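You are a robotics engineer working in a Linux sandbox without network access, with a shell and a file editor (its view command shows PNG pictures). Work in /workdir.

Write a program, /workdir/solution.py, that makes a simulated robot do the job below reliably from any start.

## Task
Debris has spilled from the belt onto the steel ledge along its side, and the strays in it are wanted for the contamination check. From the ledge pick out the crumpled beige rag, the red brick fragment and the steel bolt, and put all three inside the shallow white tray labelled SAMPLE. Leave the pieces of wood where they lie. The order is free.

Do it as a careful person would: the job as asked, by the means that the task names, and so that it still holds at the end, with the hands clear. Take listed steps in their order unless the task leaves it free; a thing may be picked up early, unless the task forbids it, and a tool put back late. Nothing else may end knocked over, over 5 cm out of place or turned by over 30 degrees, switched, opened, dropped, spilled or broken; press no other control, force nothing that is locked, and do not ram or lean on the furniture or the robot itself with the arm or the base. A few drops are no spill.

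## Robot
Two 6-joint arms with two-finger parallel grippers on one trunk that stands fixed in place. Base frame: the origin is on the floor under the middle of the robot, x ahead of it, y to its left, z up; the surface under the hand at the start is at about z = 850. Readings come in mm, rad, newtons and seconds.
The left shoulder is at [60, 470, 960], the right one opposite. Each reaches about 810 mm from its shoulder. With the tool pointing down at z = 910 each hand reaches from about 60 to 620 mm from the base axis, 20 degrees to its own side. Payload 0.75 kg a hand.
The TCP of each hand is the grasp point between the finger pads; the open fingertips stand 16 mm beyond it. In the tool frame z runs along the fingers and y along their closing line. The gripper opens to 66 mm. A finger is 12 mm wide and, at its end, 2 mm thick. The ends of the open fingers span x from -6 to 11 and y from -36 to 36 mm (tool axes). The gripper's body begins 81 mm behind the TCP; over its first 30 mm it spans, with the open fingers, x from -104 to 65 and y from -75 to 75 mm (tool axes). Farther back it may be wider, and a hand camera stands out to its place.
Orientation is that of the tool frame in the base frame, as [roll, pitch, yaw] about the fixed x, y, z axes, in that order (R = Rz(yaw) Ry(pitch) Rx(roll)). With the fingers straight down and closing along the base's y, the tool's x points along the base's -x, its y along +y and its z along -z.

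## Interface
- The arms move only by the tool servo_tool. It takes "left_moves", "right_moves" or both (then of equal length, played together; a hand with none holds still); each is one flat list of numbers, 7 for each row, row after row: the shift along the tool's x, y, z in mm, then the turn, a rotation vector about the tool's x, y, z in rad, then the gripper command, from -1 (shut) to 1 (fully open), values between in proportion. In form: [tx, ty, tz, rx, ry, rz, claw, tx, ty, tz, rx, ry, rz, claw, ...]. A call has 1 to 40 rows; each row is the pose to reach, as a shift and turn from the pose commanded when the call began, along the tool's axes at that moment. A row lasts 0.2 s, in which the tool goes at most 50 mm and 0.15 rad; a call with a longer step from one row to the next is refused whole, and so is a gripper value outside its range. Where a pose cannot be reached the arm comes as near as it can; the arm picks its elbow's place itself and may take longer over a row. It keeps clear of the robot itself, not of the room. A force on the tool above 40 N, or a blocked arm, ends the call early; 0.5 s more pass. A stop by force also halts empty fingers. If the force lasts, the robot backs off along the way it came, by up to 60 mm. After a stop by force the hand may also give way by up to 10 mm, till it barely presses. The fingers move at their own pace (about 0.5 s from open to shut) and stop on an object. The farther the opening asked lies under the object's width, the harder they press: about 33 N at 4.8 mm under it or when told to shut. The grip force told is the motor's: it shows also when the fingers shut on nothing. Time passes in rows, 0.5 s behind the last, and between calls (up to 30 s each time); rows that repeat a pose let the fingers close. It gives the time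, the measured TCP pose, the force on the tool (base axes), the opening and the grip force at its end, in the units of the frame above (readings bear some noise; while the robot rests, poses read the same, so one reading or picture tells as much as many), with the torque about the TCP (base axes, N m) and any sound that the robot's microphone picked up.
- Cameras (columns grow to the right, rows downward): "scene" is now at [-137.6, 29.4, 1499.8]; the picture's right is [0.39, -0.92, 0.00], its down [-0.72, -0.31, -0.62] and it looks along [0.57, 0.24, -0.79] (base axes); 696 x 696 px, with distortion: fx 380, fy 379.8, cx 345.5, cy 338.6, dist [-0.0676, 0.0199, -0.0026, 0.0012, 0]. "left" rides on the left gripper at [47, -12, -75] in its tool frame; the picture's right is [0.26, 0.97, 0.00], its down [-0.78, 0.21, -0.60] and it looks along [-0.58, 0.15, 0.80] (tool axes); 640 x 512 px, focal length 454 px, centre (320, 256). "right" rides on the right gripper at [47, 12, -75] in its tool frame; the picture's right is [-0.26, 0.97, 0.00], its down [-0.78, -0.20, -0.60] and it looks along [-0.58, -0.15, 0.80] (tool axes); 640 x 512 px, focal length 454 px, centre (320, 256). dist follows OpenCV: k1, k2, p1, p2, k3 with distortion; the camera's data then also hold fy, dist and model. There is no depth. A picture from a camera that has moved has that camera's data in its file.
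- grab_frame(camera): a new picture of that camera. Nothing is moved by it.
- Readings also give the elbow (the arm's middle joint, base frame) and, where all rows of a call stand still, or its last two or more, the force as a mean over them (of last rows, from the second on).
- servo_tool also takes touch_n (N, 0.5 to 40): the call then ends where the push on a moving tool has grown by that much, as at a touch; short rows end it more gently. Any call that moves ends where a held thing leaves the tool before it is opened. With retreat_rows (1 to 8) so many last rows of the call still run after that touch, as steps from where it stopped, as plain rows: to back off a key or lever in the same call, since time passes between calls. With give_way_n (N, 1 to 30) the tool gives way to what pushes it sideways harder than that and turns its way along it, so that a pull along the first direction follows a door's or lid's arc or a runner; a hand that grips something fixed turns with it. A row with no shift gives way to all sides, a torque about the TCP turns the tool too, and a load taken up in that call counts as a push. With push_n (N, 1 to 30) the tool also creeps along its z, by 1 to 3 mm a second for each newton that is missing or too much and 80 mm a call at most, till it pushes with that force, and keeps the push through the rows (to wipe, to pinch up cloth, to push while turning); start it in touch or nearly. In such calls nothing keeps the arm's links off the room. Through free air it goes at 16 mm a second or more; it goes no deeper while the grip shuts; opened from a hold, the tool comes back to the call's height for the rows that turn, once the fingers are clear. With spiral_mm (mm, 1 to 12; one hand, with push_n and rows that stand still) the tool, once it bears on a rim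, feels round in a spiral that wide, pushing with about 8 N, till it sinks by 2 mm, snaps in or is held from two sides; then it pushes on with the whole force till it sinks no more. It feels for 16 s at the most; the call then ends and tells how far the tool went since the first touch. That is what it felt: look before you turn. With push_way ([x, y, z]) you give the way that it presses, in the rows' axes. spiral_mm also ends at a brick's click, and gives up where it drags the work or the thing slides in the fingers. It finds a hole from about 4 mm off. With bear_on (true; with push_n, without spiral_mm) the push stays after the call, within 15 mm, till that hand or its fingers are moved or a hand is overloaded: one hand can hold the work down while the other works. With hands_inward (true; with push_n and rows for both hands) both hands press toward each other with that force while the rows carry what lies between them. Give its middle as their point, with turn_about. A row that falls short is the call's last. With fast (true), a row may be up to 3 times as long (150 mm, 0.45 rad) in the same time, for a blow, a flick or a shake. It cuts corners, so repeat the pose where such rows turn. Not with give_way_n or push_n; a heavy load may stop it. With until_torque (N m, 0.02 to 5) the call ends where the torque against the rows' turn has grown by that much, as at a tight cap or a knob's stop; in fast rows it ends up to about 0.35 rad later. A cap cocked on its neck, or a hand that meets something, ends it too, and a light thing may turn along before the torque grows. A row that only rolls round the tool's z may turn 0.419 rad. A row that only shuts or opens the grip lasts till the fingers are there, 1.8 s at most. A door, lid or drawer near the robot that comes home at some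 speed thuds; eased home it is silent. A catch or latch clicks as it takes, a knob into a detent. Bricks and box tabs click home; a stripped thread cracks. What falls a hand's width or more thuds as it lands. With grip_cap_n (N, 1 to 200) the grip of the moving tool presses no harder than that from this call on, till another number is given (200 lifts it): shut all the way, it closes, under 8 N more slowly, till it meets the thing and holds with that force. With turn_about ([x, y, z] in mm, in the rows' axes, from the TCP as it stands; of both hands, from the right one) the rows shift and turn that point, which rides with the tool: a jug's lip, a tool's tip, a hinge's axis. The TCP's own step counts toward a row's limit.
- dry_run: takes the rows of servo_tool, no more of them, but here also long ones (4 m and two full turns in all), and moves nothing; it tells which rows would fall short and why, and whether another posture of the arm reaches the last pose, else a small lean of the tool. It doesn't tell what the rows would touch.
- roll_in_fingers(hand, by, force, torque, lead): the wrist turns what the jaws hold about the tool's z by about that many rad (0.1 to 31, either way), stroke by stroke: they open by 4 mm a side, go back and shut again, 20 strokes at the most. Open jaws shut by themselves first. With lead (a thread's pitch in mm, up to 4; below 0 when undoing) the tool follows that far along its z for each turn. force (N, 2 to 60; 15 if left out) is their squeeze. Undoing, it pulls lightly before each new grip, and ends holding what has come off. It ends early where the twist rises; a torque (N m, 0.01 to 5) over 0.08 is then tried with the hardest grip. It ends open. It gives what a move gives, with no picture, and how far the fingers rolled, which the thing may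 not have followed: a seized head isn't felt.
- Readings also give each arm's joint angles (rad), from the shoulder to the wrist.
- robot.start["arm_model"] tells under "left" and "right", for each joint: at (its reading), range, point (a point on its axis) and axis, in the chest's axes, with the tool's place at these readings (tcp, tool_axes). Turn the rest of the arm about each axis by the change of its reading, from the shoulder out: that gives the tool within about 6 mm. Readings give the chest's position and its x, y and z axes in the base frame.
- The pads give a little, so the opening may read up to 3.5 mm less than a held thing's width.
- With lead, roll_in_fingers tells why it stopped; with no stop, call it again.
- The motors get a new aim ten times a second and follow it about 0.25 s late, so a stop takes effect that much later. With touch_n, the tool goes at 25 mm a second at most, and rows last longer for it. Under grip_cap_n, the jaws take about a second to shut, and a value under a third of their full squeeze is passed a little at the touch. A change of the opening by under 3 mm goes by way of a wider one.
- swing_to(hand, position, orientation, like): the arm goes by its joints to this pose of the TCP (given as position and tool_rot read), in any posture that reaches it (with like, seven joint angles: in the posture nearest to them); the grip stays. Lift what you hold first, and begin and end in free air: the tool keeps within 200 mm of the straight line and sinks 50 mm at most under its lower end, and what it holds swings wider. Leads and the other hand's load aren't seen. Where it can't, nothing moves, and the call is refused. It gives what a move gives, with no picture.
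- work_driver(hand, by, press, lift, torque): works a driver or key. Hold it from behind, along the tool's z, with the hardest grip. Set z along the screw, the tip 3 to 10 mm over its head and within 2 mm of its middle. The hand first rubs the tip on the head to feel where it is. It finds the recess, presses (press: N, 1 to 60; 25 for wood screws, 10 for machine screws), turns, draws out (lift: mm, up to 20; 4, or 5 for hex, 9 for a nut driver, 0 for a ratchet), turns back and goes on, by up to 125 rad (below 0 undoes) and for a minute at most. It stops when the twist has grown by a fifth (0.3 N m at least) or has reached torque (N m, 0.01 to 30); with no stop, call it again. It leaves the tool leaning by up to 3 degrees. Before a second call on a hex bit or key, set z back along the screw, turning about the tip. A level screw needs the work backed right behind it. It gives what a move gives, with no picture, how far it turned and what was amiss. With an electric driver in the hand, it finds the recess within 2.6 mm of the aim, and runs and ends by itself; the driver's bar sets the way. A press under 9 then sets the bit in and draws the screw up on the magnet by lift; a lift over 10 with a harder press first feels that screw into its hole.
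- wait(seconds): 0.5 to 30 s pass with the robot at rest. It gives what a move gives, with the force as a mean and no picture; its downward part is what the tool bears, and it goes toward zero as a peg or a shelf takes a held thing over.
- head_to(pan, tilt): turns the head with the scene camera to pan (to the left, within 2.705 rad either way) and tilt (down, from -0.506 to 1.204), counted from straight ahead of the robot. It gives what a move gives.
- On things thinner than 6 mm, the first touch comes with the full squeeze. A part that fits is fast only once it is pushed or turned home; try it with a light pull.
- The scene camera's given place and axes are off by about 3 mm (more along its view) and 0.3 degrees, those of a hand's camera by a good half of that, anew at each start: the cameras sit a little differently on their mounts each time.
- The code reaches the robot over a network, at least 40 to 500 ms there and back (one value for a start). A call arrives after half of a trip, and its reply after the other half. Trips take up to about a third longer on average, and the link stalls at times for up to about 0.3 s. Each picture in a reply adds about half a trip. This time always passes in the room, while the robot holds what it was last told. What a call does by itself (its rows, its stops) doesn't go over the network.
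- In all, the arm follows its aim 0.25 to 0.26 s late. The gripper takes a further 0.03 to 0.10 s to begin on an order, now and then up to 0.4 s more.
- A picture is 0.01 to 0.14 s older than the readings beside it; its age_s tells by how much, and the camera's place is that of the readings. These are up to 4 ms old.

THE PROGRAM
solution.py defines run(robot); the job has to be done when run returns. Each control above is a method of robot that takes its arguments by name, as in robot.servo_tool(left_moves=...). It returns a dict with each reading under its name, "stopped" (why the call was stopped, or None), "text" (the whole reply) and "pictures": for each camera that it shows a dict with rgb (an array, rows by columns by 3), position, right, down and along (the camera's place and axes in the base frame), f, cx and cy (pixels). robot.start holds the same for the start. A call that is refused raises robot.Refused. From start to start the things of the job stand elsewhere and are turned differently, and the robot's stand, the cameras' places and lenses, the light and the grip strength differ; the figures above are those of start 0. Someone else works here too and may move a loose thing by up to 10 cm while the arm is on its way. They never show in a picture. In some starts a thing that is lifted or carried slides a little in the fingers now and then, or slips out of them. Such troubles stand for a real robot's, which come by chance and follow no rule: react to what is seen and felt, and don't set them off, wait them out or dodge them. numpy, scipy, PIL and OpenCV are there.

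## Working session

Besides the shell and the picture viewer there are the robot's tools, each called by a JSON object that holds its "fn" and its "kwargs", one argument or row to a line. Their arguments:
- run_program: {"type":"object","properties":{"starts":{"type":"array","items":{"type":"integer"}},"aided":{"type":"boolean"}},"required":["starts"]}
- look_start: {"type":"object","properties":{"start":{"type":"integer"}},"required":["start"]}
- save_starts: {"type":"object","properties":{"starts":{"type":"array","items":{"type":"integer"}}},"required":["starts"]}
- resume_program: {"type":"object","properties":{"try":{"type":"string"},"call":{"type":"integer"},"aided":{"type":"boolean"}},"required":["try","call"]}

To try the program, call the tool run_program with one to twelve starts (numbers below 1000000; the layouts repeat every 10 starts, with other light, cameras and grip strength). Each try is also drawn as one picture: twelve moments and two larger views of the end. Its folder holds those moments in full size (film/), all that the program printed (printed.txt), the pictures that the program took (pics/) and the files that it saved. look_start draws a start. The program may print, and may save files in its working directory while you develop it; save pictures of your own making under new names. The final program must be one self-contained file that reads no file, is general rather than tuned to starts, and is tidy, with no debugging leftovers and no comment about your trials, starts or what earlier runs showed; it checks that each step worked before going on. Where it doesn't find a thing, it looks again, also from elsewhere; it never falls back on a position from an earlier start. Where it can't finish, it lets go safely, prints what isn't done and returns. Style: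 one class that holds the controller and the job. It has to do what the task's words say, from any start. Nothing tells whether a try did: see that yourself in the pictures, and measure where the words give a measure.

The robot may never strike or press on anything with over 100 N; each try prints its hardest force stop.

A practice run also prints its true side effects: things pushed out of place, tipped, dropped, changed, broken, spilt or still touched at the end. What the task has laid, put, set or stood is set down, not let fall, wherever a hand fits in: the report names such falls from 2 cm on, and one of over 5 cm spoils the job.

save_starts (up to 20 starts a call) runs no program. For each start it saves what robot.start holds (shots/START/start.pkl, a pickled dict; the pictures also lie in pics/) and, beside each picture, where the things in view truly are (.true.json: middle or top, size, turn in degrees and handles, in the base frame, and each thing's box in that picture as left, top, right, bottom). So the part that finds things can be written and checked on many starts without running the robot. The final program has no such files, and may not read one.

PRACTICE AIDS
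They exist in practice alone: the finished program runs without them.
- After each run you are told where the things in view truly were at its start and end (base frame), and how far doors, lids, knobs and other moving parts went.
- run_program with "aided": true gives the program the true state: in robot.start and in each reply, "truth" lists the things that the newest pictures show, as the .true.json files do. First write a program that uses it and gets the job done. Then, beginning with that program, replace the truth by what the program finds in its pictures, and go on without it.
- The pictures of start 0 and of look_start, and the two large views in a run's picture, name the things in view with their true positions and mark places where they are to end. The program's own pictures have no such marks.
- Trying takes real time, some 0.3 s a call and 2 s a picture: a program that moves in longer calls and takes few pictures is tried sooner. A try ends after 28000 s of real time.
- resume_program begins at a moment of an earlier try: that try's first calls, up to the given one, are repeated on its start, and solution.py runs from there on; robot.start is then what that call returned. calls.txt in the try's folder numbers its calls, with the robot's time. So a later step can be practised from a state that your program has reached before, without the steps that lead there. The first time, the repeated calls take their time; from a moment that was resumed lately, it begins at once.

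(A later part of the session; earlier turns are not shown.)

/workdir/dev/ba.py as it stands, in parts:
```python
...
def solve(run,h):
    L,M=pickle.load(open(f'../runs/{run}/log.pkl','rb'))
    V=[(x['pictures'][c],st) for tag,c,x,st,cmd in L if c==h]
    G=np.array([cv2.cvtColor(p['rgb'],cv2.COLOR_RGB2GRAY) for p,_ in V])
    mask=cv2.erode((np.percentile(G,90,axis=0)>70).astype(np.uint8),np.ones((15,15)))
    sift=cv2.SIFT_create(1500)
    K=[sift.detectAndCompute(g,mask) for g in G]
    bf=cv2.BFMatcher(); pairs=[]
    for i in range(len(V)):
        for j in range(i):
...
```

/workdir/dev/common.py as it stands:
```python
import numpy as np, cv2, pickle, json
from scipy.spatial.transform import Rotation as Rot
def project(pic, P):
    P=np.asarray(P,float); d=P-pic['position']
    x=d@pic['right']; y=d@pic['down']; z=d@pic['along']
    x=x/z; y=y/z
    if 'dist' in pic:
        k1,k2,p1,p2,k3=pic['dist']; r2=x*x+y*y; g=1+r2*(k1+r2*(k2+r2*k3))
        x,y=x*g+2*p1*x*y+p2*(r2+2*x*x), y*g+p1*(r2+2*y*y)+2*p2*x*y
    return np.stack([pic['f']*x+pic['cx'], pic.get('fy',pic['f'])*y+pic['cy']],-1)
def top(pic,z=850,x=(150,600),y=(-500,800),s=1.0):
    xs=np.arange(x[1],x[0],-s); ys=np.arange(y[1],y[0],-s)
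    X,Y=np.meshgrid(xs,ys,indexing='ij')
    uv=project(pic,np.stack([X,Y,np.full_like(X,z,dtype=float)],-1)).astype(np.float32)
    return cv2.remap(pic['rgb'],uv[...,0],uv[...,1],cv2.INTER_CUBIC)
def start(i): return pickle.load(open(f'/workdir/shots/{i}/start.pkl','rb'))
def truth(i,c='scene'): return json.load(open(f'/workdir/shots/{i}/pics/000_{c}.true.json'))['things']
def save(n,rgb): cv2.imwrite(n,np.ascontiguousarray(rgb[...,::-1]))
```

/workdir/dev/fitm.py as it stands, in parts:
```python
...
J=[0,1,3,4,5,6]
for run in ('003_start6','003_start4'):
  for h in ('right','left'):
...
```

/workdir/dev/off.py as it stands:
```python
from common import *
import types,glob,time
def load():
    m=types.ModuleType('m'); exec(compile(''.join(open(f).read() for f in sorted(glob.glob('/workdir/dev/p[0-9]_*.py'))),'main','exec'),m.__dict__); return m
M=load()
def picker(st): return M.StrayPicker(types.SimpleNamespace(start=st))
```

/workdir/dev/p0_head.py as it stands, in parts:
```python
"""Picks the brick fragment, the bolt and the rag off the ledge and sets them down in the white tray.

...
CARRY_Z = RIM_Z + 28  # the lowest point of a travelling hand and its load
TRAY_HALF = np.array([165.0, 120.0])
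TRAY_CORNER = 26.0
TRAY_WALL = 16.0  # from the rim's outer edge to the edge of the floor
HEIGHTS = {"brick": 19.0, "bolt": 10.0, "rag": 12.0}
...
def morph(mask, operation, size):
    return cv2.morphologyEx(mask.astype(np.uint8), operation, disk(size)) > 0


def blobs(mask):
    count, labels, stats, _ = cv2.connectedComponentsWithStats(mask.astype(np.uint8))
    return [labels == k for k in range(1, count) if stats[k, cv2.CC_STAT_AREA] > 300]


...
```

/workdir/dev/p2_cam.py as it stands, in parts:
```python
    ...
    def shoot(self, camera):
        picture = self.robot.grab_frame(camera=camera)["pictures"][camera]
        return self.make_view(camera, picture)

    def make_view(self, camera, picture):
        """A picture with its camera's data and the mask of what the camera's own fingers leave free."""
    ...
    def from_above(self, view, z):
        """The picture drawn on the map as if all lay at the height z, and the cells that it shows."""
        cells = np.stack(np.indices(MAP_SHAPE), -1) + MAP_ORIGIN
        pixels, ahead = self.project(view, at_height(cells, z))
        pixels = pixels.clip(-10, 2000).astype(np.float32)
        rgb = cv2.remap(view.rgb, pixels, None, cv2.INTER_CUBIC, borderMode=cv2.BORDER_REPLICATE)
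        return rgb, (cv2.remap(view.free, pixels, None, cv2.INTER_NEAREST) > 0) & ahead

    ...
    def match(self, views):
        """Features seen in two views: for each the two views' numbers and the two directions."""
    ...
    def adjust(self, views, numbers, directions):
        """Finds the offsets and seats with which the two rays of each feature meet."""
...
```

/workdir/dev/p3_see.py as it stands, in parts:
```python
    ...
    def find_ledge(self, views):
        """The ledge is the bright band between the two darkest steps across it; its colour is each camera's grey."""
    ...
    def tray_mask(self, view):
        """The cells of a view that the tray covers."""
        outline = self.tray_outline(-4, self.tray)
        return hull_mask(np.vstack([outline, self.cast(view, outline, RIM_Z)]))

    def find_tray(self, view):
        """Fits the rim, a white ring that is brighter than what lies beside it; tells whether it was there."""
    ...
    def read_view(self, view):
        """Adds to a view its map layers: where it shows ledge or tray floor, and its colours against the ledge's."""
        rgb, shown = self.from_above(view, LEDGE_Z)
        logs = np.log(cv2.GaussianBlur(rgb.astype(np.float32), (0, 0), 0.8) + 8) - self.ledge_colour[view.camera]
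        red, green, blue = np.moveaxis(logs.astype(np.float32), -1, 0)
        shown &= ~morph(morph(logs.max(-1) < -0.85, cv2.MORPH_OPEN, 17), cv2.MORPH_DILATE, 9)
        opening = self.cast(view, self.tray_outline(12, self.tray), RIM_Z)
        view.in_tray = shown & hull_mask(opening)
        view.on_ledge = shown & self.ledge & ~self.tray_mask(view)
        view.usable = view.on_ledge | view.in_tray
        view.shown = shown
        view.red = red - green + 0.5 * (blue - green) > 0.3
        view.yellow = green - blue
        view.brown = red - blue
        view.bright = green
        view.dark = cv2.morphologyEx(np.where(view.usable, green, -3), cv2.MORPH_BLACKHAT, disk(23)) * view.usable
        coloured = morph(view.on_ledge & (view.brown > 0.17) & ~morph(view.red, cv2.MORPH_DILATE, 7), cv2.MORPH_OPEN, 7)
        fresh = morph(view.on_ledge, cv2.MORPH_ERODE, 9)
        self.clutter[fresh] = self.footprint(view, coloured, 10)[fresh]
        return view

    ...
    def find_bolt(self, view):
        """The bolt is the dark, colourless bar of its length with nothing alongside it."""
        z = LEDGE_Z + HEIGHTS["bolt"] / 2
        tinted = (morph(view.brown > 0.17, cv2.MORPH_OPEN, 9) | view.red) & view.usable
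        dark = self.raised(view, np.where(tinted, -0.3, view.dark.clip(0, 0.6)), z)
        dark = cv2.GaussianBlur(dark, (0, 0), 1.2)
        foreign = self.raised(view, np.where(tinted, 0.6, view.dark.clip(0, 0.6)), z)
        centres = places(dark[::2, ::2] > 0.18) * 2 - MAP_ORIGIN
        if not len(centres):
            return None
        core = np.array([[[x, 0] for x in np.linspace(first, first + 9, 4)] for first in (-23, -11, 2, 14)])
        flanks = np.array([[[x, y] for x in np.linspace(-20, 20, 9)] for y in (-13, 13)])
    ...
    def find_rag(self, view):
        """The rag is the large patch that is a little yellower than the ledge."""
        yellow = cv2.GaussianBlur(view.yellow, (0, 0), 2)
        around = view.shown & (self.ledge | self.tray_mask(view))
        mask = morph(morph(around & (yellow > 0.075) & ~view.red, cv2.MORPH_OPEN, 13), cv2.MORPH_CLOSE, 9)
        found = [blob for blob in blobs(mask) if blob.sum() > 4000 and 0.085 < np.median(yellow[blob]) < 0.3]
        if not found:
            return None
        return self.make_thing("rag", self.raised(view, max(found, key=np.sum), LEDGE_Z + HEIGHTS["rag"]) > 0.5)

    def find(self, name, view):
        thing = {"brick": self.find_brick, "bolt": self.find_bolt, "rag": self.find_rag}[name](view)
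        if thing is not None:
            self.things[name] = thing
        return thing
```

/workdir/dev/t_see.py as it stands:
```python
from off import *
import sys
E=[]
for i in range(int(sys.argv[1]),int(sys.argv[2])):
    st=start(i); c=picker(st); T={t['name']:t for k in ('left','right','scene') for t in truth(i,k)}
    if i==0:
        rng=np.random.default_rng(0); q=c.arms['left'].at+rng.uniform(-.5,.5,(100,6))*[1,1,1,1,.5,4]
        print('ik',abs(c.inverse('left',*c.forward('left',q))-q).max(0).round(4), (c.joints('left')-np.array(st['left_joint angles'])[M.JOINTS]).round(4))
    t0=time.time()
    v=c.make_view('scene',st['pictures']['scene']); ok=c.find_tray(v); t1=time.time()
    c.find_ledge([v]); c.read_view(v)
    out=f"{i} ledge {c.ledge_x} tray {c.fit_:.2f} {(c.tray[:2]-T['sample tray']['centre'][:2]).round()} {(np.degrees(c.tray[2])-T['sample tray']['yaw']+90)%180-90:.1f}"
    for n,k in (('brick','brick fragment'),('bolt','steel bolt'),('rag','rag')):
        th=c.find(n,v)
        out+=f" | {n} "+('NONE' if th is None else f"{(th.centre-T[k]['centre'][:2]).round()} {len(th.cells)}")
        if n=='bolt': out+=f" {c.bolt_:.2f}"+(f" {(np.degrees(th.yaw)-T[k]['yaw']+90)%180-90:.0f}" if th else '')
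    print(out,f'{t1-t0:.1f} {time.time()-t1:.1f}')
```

View /tmp/a.png

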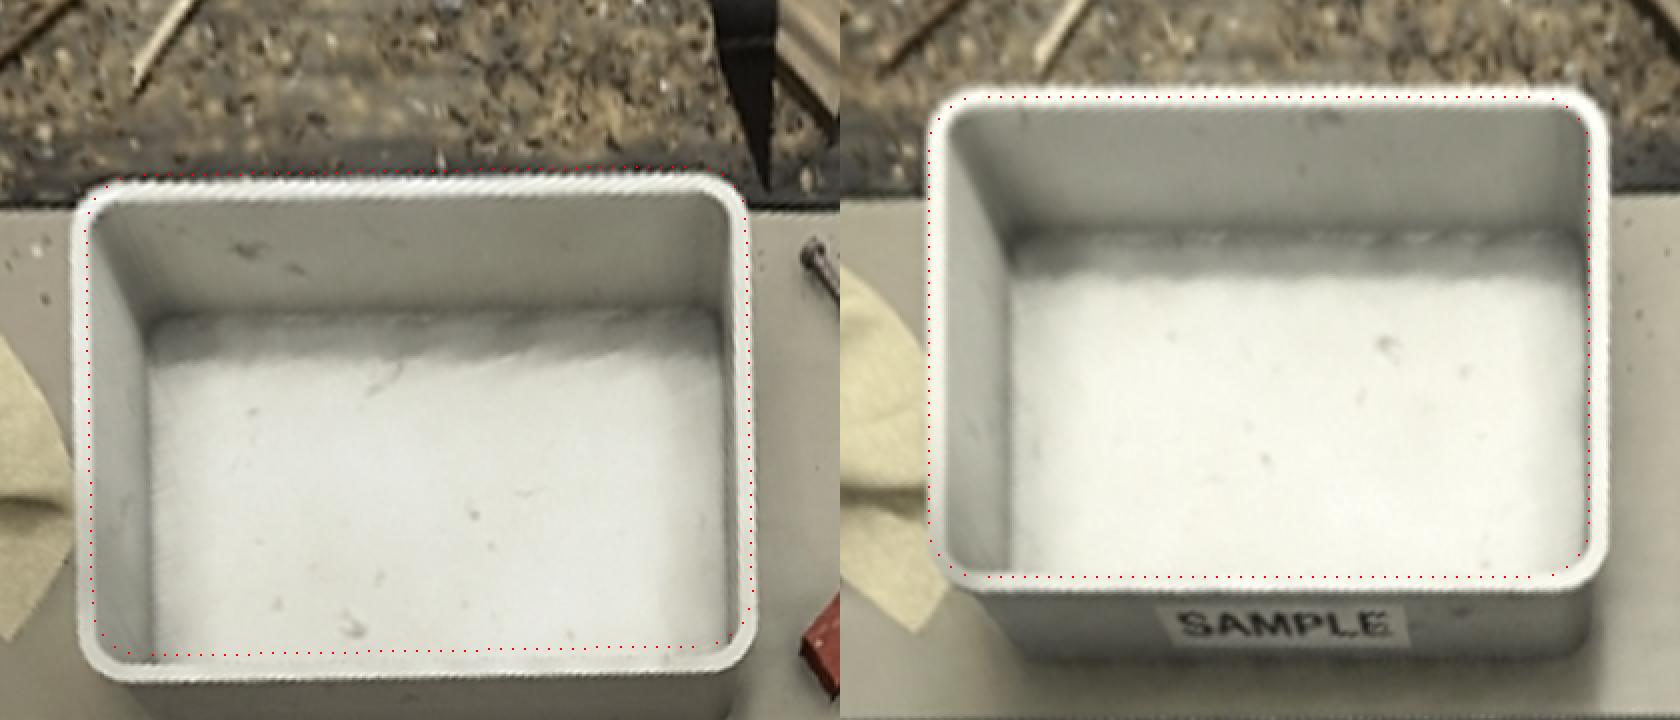

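```bash
cd /workdir/dev; python3 - <<'EOF'
import re
def sub(f,a,b,n=1):
    s=open(f).read(); assert s.count(a)>=1,(f,a); open(f,'w').write(s.replace(a,b))
sub('p0_head.py','[165.0, 120.0]','[170.5, 125.5]')
sub('p0_head.py','TRAY_WALL = 16.0','TRAY_WALL = 13.0')
sub('p3_see.py','view.yellow = green - blue\n        view.brown = red - blue\n        view.bright = green\n','''view.brown = red - blue
        view.beige = cv2.GaussianBlur(1.33 * green - 0.18 * red - blue, (0, 0), 2)
        cloth = ((view.beige > 0.053) | (view.brown > 0.11)) & shown & (self.ledge | self.tray_mask(view)) & ~view.red
        view.tinted = morph(morph(cloth, cv2.MORPH_OPEN, 13), cv2.MORPH_CLOSE, 13)
''')
sub('p3_see.py','''        yellow = cv2.GaussianBlur(view.yellow, (0, 0), 2)
        around = view.shown & (self.ledge | self.tray_mask(view))
        mask = morph(morph(around & (yellow > 0.075) & ~view.red, cv2.MORPH_OPEN, 13), cv2.MORPH_CLOSE, 9)
        found = [blob for blob in blobs(mask) if blob.sum() > 4000 and 0.085 < np.median(yellow[blob]) < 0.3]
''','''        found = [blob for blob in blobs(view.tinted) if blob.sum() > 4000 and 0.062 < np.median(view.beige[blob]) < 0.2]
''')
sub('p3_see.py','tinted = (morph(view.brown > 0.17, cv2.MORPH_OPEN, 9) | view.red) & view.usable','tinted = (view.tinted | view.red) & view.usable')
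EOF
cat > sub.py <<'EOF'
def sub(f,a,b):
    s=open(f).read(); assert s.count(a)==1,(f,s.count(a),a); open(f,'w').write(s.replace(a,b))
EOF
(python3 t_see.py 0 30 > /tmp/o1 & python3 t_see.py 30 60 > /tmp/o2; wait); cat /tmp/o1 /tmp/o2 | cut -c1-135
```

```text
ik [0.0008 0.0003 0.0005 0.0011 0.0012 0.0006] [ 0.0012 -0.0002 -0.0005  0.0005  0.0005  0.0016]
0 ledge [222. 511.] tray 0.50 [8. 1.] 0.6 | brick [10.  4.] 2221 | bolt [4. 3.] 603 0.48 1 | rag [17. -8.] 23885 0.7 0.6
1 ledge [207. 493.] tray 0.52 [-8.  2.] -0.1 | brick [-10.   5.] 2219 | bolt [-11.   7.] 583 0.54 -3 | rag [ -1. -11.] 23670 0.5 0.6
2 ledge [217. 507.] tray 0.52 [1. 1.] -0.1 | brick [-0. -2.] 2252 | bolt [-2.  3.] 572 0.54 -2 | rag [ 11. -10.] 24705 0.5 0.6
3 ledge [220. 508.] tray 0.50 [ 2. -2.] 0.1 | brick [6. 1.] 2169 | bolt [-2. -2.] 580 0.57 0 | rag [ 12. -14.] 23933 0.5 0.7
4 ledge [213. 502.] tray 0.50 [-2. -2.] 0.4 | brick [ 1. -0.] 2118 | bolt [-1. -3.] 558 0.33 -1 | rag [  8. -11.] 23108 0.5 0.6
5 ledge [210. 498.] tray 0.51 [-4.  3.] 0.0 | brick [-5.  3.] 2170 | bolt [-9.  7.] 571 0.55 -1 | rag [ 4. -8.] 24021 0.6 0.7
6 ledge [210. 498.] tray 0.49 [-6.  5.] -0.6 | brick [-4.  5.] 2145 | bolt [-3. 11.] 575 0.43 -2 | rag [ 3. -4.] 23698 0.5 0.6
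7 ledge [213. 502.] tray 0.52 [-1.  2.] -0.1 | brick [-2.  4.] 2183 | bolt [-3.  4.] 546 0.52 -1 | rag [ 9. -2.] 20795 0.5 0.7
8 ledge [218. 508.] tray 0.52 [2. 0.] -0.4 | brick [ 5. -2.] 2155 | bolt [3. 0.] 563 0.53 -1 | rag [17. -1.] 21187 0.5 0.6
9 ledge [216. 507.] tray 0.52 [-0.  6.] 0.1 | brick [ 2. 11.] 2135 | bolt [-2. 12.] 578 0.55 -1 | rag [10. -5.] 24865 0.5 0.7
10 ledge [216. 503.] tray 0.47 [-0. -5.] -0.1 | brick [ 3. -2.] 2179 | bolt [-4. -4.] 586 0.52 -1 | rag [  9. -16.] 23490 0.5 0.6
11 ledge [208. 494.] tray 0.52 [-8. -2.] 0.6 | brick [-8.  0.] 2215 | bolt [-8.  3.] 583 0.53 -3 | rag [ -2. -14.] 23582 0.5 0.7
12 ledge [214. 503.] tray 0.52 [-1.  0.] 0.0 | brick [-2. -3.] 2247 | bolt [-4.  2.] 549 0.56 -1 | rag [  8. -13.] 24243 0.5 0.6
13 ledge [220. 510.] tray 0.48 [4. 4.] -0.1 | brick [10.  4.] 2108 | bolt [4. 0.] 580 0.56 1 | rag [14. -9.] 24414 0.5 0.7
14 ledge [225. 517.] tray 0.49 [11.  5.] 0.1 | brick [13.  4.] 2268 | bolt [12.  2.] 582 0.43 -1 | rag [21. -2.] 23476 0.5 0.6
15 ledge [214. 504.] tray 0.53 [-2.  1.] -0.4 | brick [-2. -2.] 2271 | bolt [-5.  1.] 561 0.56 -3 | rag [10. -9.] 23844 0.5 0.7
16 ledge [218. 511.] tray 0.49 [5. 2.] -0.4 | brick [ 6. -4.] 2159 | bolt [ 6. -1.] 570 0.43 -3 | rag [14. -8.] 23850 0.5 0.6
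17 ledge [212. 502.] tray 0.51 [-3.  2.] 0.1 | brick [-4.  1.] 2190 | bolt [-5.  1.] 560 0.46 -1 | rag [ 6. -1.] 21983 0.5 0.7
18 ledge [216. 503.] tray 0.52 [-0. -5.] 0.0 | brick [ 3. -8.] 2196 | bolt [ 2. -5.] 542 0.52 -0 | rag [  8. -11.] 21375 0.5 0.6
19 ledge [217. 503.] tray 0.52 [2. 0.] -0.0 | brick [6. 4.] 2194 | bolt [2. 5.] 548 0.52 -2 | rag [  9. -15.] 24095 0.5 0.7
20 ledge [220. 511.] tray 0.48 [ 5. -0.] -0.1 | brick [ 7. -1.] 2282 | bolt [ 2. -4.] 576 0.51 -0 | rag [15. -9.] 23408 0.5 0.8
21 ledge [212. 499.] tray 0.53 [-4.  4.] 0.1 | brick [-4.  5.] 2283 | bolt [-4.  8.] 554 0.52 -2 | rag [ 7. -8.] 23667 0.6 0.9
22 ledge [220. 511.] tray 0.50 [ 8. 10.] 0.3 | brick [4. 3.] 2333 | bolt [ 5. 11.] 542 0.55 -1 | rag [10.  1.] 24951 0.6 0.7
23 ledge [212. 501.] tray 0.50 [-4. -2.] 0.0 | brick [1. 1.] 2135 | bolt [-7. -3.] 541 0.56 -1 | rag [  6. -14.] 24350 0.6 0.7
24 ledge [213. 500.] tray 0.52 [-2. -7.] 0.1 | brick [-2. -3.] 2086 | bolt [-3. -5.] 588 0.33 -2 | rag [  6. -17.] 22059 0.6 0.7
25 ledge [212. 500.] tray 0.48 [-2. -2.] -0.1 | brick [-3. -4.] 2147 | bolt [-5. -1.] 576 0.51 -2 | rag [  4. -17.] 24109 0.5 0.6
26 ledge [214. 503.] tray 0.54 [-0. -4.] -0.4 | brick [ 3. -6.] 2217 | bolt [ 1. -1.] 565 0.47 -2 | rag [  9. -14.] 22463 0.6 0.8
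27 ledge [209. 495.] tray 0.51 [-6. -4.] 0.0 | brick [-7. -1.] 2223 | bolt [-7. -1.] 594 0.50 -2 | rag [  3. -11.] 21590 0.5 0.7
28 ledge [220. 511.] tray 0.46 [6. 4.] -0.3 | brick [ 7. -1.] 2194 | bolt [6. 1.] 522 0.51 -1 | rag [16.  3.] 21208 0.5 0.6
29 ledge [217. 508.] tray 0.51 [ 3. -2.] -0.0 | brick [7. 1.] 2159 | bolt [3. 1.] 569 0.53 -3 | rag [ 13. -13.] 24999 0.5 0.6
30 ledge [209. 496.] tray 0.51 [-6.  2.] 0.0 | brick [-3.  5.] 2172 | bolt [-9.  4.] 549 0.47 -1 | rag [  2. -10.] 23293 0.8 0.7
31 ledge [219. 511.] tray 0.49 [4. 2.] -0.1 | brick [4. 1.] 2233 | bolt [5. 3.] 552 0.52 -1 | rag [14. -8.] 24443 0.5 0.6
32 ledge [217. 508.] tray 0.50 [4. 0.] -0.3 | brick [ 2. -3.] 2269 | bolt [2. 2.] 572 0.54 -2 | rag [ 11. -13.] 24443 0.5 0.6
33 ledge [211. 496.] tray 0.47 [-6. -0.] -0.3 | brick [-2.  4.] 2130 | bolt [-11.   1.] 579 0.56 -1 | rag [  2. -15.] 23790 0.6 0.7
34 ledge [218. 508.] tray 0.48 [3. 4.] 0.3 | brick [5. 5.] 2104 | bolt [ 110. -639.] 544 0.40 -13 | rag [13. -4.] 23357 0.5 0.6
35 ledge [213. 500.] tray 0.48 [-2. -6.] 0.6 | brick [-2. -6.] 2140 | bolt [-4. -2.] 562 0.56 -1 | rag [  4. -20.] 23590 0.5 0.7
36 ledge [216. 506.] tray 0.50 [1. 2.] -0.3 | brick [ 4. -1.] 2210 | bolt [3. 3.] 574 0.39 -2 | rag [12. -8.] 24412 0.5 0.6
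37 ledge [219. 511.] tray 0.50 [4. 7.] -0.3 | brick [2. 7.] 2145 | bolt [1. 6.] 560 0.47 -1 | rag [18.  5.] 22438 0.5 0.6
38 ledge [213. 501.] tray 0.50 [-3. -2.] -0.1 | brick [-1. -3.] 2282 | bolt [-2. -1.] 567 0.52 -1 | rag [10. -6.] 21624 0.5 0.6
39 ledge [214. 501.] tray 0.49 [-2.  6.] 0.9 | brick [3. 9.] 2150 | bolt [-1. 10.] 549 0.56 -2 | rag [  6. -10.] 24477 0.5 0.7
40 ledge [215. 505.] tray 0.49 [-1. -5.] -0.1 | brick [ 2. -5.] 2252 | bolt [-4. -7.] 570 0.49 -1 | rag [  9. -14.] 24293 0.5 0.6
41 ledge [217. 509.] tray 0.49 [ 4. -2.] 0.3 | brick [ 2. -3.] 2175 | bolt [5. 0.] 563 0.50 -3 | rag [ 12. -11.] 25125 0.5 0.7
42 ledge [214. 505.] tray 0.50 [-1. -1.] -0.4 | brick [-3. -4.] 2194 | bolt [-4.  0.] 552 0.54 -1 | rag [  8. -12.] 24744 0.5 0.6
43 ledge [217. 508.] tray 0.48 [ 4. -2.] 1.0 | brick [ 7. -2.] 2229 | bolt [ 2. -4.] 578 0.57 -0 | rag [  8. -14.] 24028 0.5 0.6
44 ledge [217. 508.] tray 0.48 [3. 2.] 0.7 | brick [6. 1.] 2139 | bolt [4. 1.] 585 0.35 -1 | rag [13. -7.] 23841 0.5 0.6
45 ledge [213. 503.] tray 0.47 [-1. -1.] -0.3 | brick [-2. -4.] 2231 | bolt [-3. -1.] 579 0.57 -1 | rag [  7. -14.] 24259 0.5 0.7
46 ledge [211. 498.] tray 0.50 [-4.  2.] -0.1 | brick [-2. -0.] 2121 | bolt [-4.  6.] 575 0.40 -2 | rag [ 2. -9.] 23017 0.5 0.6
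47 ledge [217. 506.] tray 0.50 [ 1. -2.] 0.4 | brick [1. 1.] 2094 | bolt [-1.  2.] 570 0.48 -1 | rag [ 9. -7.] 21675 0.5 0.7
48 ledge [214. 502.] tray 0.49 [-2.  0.] -0.3 | brick [ 1. -2.] 2314 | bolt [-0.  0.] 542 0.52 -0 | rag [11. -2.] 21416 0.5 0.6
49 ledge [219. 508.] tray 0.53 [ 4. -3.] -0.0 | brick [ 8. -1.] 2235 | bolt [ 5. -1.] 569 0.54 -3 | rag [ 13. -14.] 25596 0.5 0.7
50 ledge [214. 506.] tray 0.47 [3. 5.] -0.1 | brick [3. 4.] 2171 | bolt [-2.  3.] 560 0.52 -1 | rag [11. -4.] 24217 0.5 0.7
51 ledge [212. 504.] tray 0.51 [-2.  4.] 0.4 | brick [-4.  4.] 2147 | bolt [-2.  6.] 558 0.53 -4 | rag [ 6. -7.] 24688 0.7 1.3
52 ledge [210. 497.] tray 0.51 [-6.  3.] -0.1 | brick [-7.  4.] 2229 | bolt [-10.   9.] 547 0.55 -2 | rag [ 3. -9.] 24299 0.9 1.2
53 ledge [213. 502.] tray 0.49 [-2.  2.] -0.0 | brick [2. 3.] 2179 | bolt [-6.  0.] 568 0.56 -2 | rag [  6. -11.] 24027 0.9 0.8
54 ledge [217. 510.] tray 0.48 [3. 4.] 0.3 | brick [6. 3.] 2119 | bolt [4. 1.] 534 0.34 -1 | rag [13. -3.] 23958 0.5 0.7
55 ledge [218. 504.] tray 0.49 [ 1. -4.] -0.3 | brick [-1. -4.] 2236 | bolt [-4. -2.] 534 0.55 -4 | rag [  9. -18.] 23974 0.5 1.1
56 ledge [219. 507.] tray 0.51 [4. 2.] -0.3 | brick [ 7. -0.] 2138 | bolt [5. 5.] 570 0.46 -2 | rag [12. -9.] 23279 0.5 0.8
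57 ledge [221. 506.] tray 0.52 [3. 3.] -0.6 | brick [0. 7.] 2192 | bolt [-3.  7.] 555 0.47 -2 | rag [14. -3.] 21513 0.6 0.7
58 ledge [216. 500.] tray 0.51 [-2.  1.] 0.4 | brick [ 2. -1.] 2147 | bolt [-0.  3.] 548 0.53 -1 | rag [ 6. -4.] 20677 0.5 0.7
59 ledge [214. 503.] tray 0.50 [-0.  2.] 0.7 | brick [3. 4.] 2143 | bolt [-1.  5.] 549 0.53 -2 | rag [  6. -12.] 24358 0.5 0.6
```

```bash
cd /workdir/dev; cat > t2.py <<'EOF'
from off import *
i=34
st=start(i); c=picker(st); v=c.make_view('scene',st['pictures']['scene']); c.find_tray(v); c.find_ledge([v]); c.read_view(v)
rgb,_=c.from_above(v,850)
im=np.dstack([v.dark.clip(0,.6)*400,v.tinted*120,v.usable*100]).astype(np.uint8)
save('/tmp/a.png',np.vstack([rgb[60:460][::-1,::-1],im[60:460][::-1,::-1]]))
EOF
python3 t2.py
cat > t_cal.py <<'EOF'
from off import *
import sys
for run,no in (('003_start6',6),('003_start4',4)):
  L,Mo=pickle.load(open(f'../runs/{run}/log.pkl','rb'))
  for sel in ([0,1,2,3,4,5],[6,7,8,10,11,12],[2,13,14,15,16,17]):
    c=picker(start(no)); views=[]
    T={t['name']:t for k in ('left','right','scene') for t in truth(no,k)}
    for tag,cam,x,st,cmd in L:
        if cam=='scene' or tag in sel:
            c.state=st; views.append(c.make_view(cam,x['pictures'][cam]))
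    t0=time.time(); n,d=c.match(views); t1=time.time(); r=c.adjust(views,n,d); t2=time.time()
    print(run,len(n),'scene',(n[:,0]==0).sum(),'gap',np.median(abs(r[:len(n)])).round(2),f'{t1-t0:.1f} {t2-t1:.1f}','R',np.degrees(c.arms['right'].offsets).round(1),'L',np.degrees(c.arms['left'].offsets).round(1),'mounts',c.mounts['right'][:3].round(1),c.mounts['left'][:3].round(1))
    c.find_tray(views[0]); c.find_ledge(views); c.read_view(views[0])
    out=f"   ledge {c.ledge_x} tray {(c.tray[:2]-T['sample tray']['centre'][:2]).round(1)}"
    for v in views[:7]:
      c.read_view(v)
      for nm,k in (('brick','brick fragment'),('bolt','steel bolt')):
        th=c.find(nm,v)
        if th: out+=f" | {v.camera[0]} {nm} {(th.centre-T[k]['centre'][:2]).round(1)}"+(f' {c.bolt_:.2f}' if nm=='bolt' else '')
    print(out)
EOF
python3 t_cal.py
```

```text
003_start6 1940 scene 487 gap 0.18 3.7 1.8 R [ 2.   0.1 -0.2 -6.7 -0.5 -2.8] L [ 0.4 -0.1  0.  -0.5 -2.6  5.8] mounts [-0.7 -0.1 -0.1] [-1.5 -0.9 -3.8]
   ledge [224. 516.] tray [ 6. -1.] | s brick [ 7.3 -4.6] | s bolt [ 4.5 -0.5] 0.41 | r bolt [ 135.5 -220.5] 0.31 | r bolt [ 134.5 -299.5] 0.42 | r bolt [ 136.5 -215.5] 0.30 | r bolt [ 2.8 -2. ] 0.51 | r bolt [ 137.5 -107. ] 0.21 | r bolt [ 136.5 -164. ] 0.25
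003_start6 1771 scene 413 gap 0.22 3.7 2.2 R [ 1.8  0.4 -0.4 -6.8 -0.6 -3. ] L [ 0.5 -0.1 -0.4 -0.3 -1.8  5.8] mounts [ 0.1 -0.8 -2.3] [-0.9 -0.9 -2.2]
   ledge [224. 515.] tray [ 6. -2.] | s brick [ 6.9 -4.1] | s bolt [3.5 0. ] 0.39 | r bolt [135.5 -31. ] 0.20 | r bolt [ 136.  -218.5] 0.27 | r bolt [ 133.5 -325. ] 0.33 | r bolt [ 136.5 -219.5] 0.28 | r bolt [ 132.5 -347. ] 0.39 | r bolt [ 134. -317.] 0.32
003_start6 1908 scene 404 gap 0.25 3.0 2.0 R [ 2.2  0.1 -0.1 -6.7 -0.7 -2.8] L [ 0.3 -0.6  0.9 -0.3 -3.1  5.7] mounts [-0.5  0.2 -0.6] [-2.2 -1.3 -2.7]
   ledge [221. 510.] tray [ 5.  -3.5] | s brick [ 7.2 -4.2] | s bolt [4.2 0.5] 0.40 | r bolt [ 2.5 -3.5] 0.39
003_start4 1499 scene 182 gap 0.17 2.9 1.3 R [-1.6 -0.2  0.4  2.4 -0.2 -0.7] L [-0.2  0.  -0.1  2.2 -2.3 -4.5] mounts [ 2.2 -0.4 -0.6] [-0.7  0.8  0.3]
   ledge [225. 516.] tray [ 6.5 -3.5] | s brick [ 6.8 -1.3] | s bolt [ 5.5 -4. ] 0.34 | r bolt [ 134.5 -506.5] 0.41 | r bolt [ 135. -391.] 0.38 | r bolt [ 136.5 -356.5] 0.37 | r brick [10.5 -2.3] | r bolt [ 138.  -196.5] 0.33 | r bolt [ 138.5 -229. ] 0.33 | r bolt [ 138.5 -223. ] 0.38
003_start4 1559 scene 195 gap 0.21 3.5 2.0 R [-1.4  0.   0.1  2.3 -0.1 -0.9] L [-0.4  0.  -0.6  2.4 -1.7 -4.9] mounts [ 1.6 -0.  -0.6] [0.2 0.2 0.5]
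   ledge [224. 514.] tray [ 6.5 -3.5] | s brick [ 7.8 -1.2] | s bolt [ 5.6 -3.6] 0.34 | r bolt [  62.5 -165.5] 0.29 | r bolt [ 138. -333.] 0.31 | r bolt [ 136.5 -322. ] 0.35 | r bolt [ 137.5 -507.5] 0.40 | r bolt [ 136. -315.] 0.25 | r brick [-12.1   1.9] | r bolt [ 135.5 -408. ] 0.40
003_start4 1658 scene 187 gap 0.22 2.9 3.1 R [-1.4  0.1 -0.2  2.3  0.2 -0.9] L [-0.5 -0.1 -0.2  2.4 -2.1 -4.7] mounts [ 0.8 -0.8 -0.6] [-0.5  0.4  0.4]
   ledge [223. 514.] tray [ 5.5 -2. ] | s brick [ 7.1 -1.1] | s bolt [ 5.1 -3.6] 0.34 | r bolt [ 138. -333.] 0.28 | r bolt [ 136.5 -423. ] 0.34 | r bolt [ 137.5 -418. ] 0.32 | r bolt [ 136. -334.] 0.28 | r bolt [ 135.5 -401. ] 0.31 | r brick [12.3  3.6] | r bolt [ 136.5 -234.5] 0.21
```

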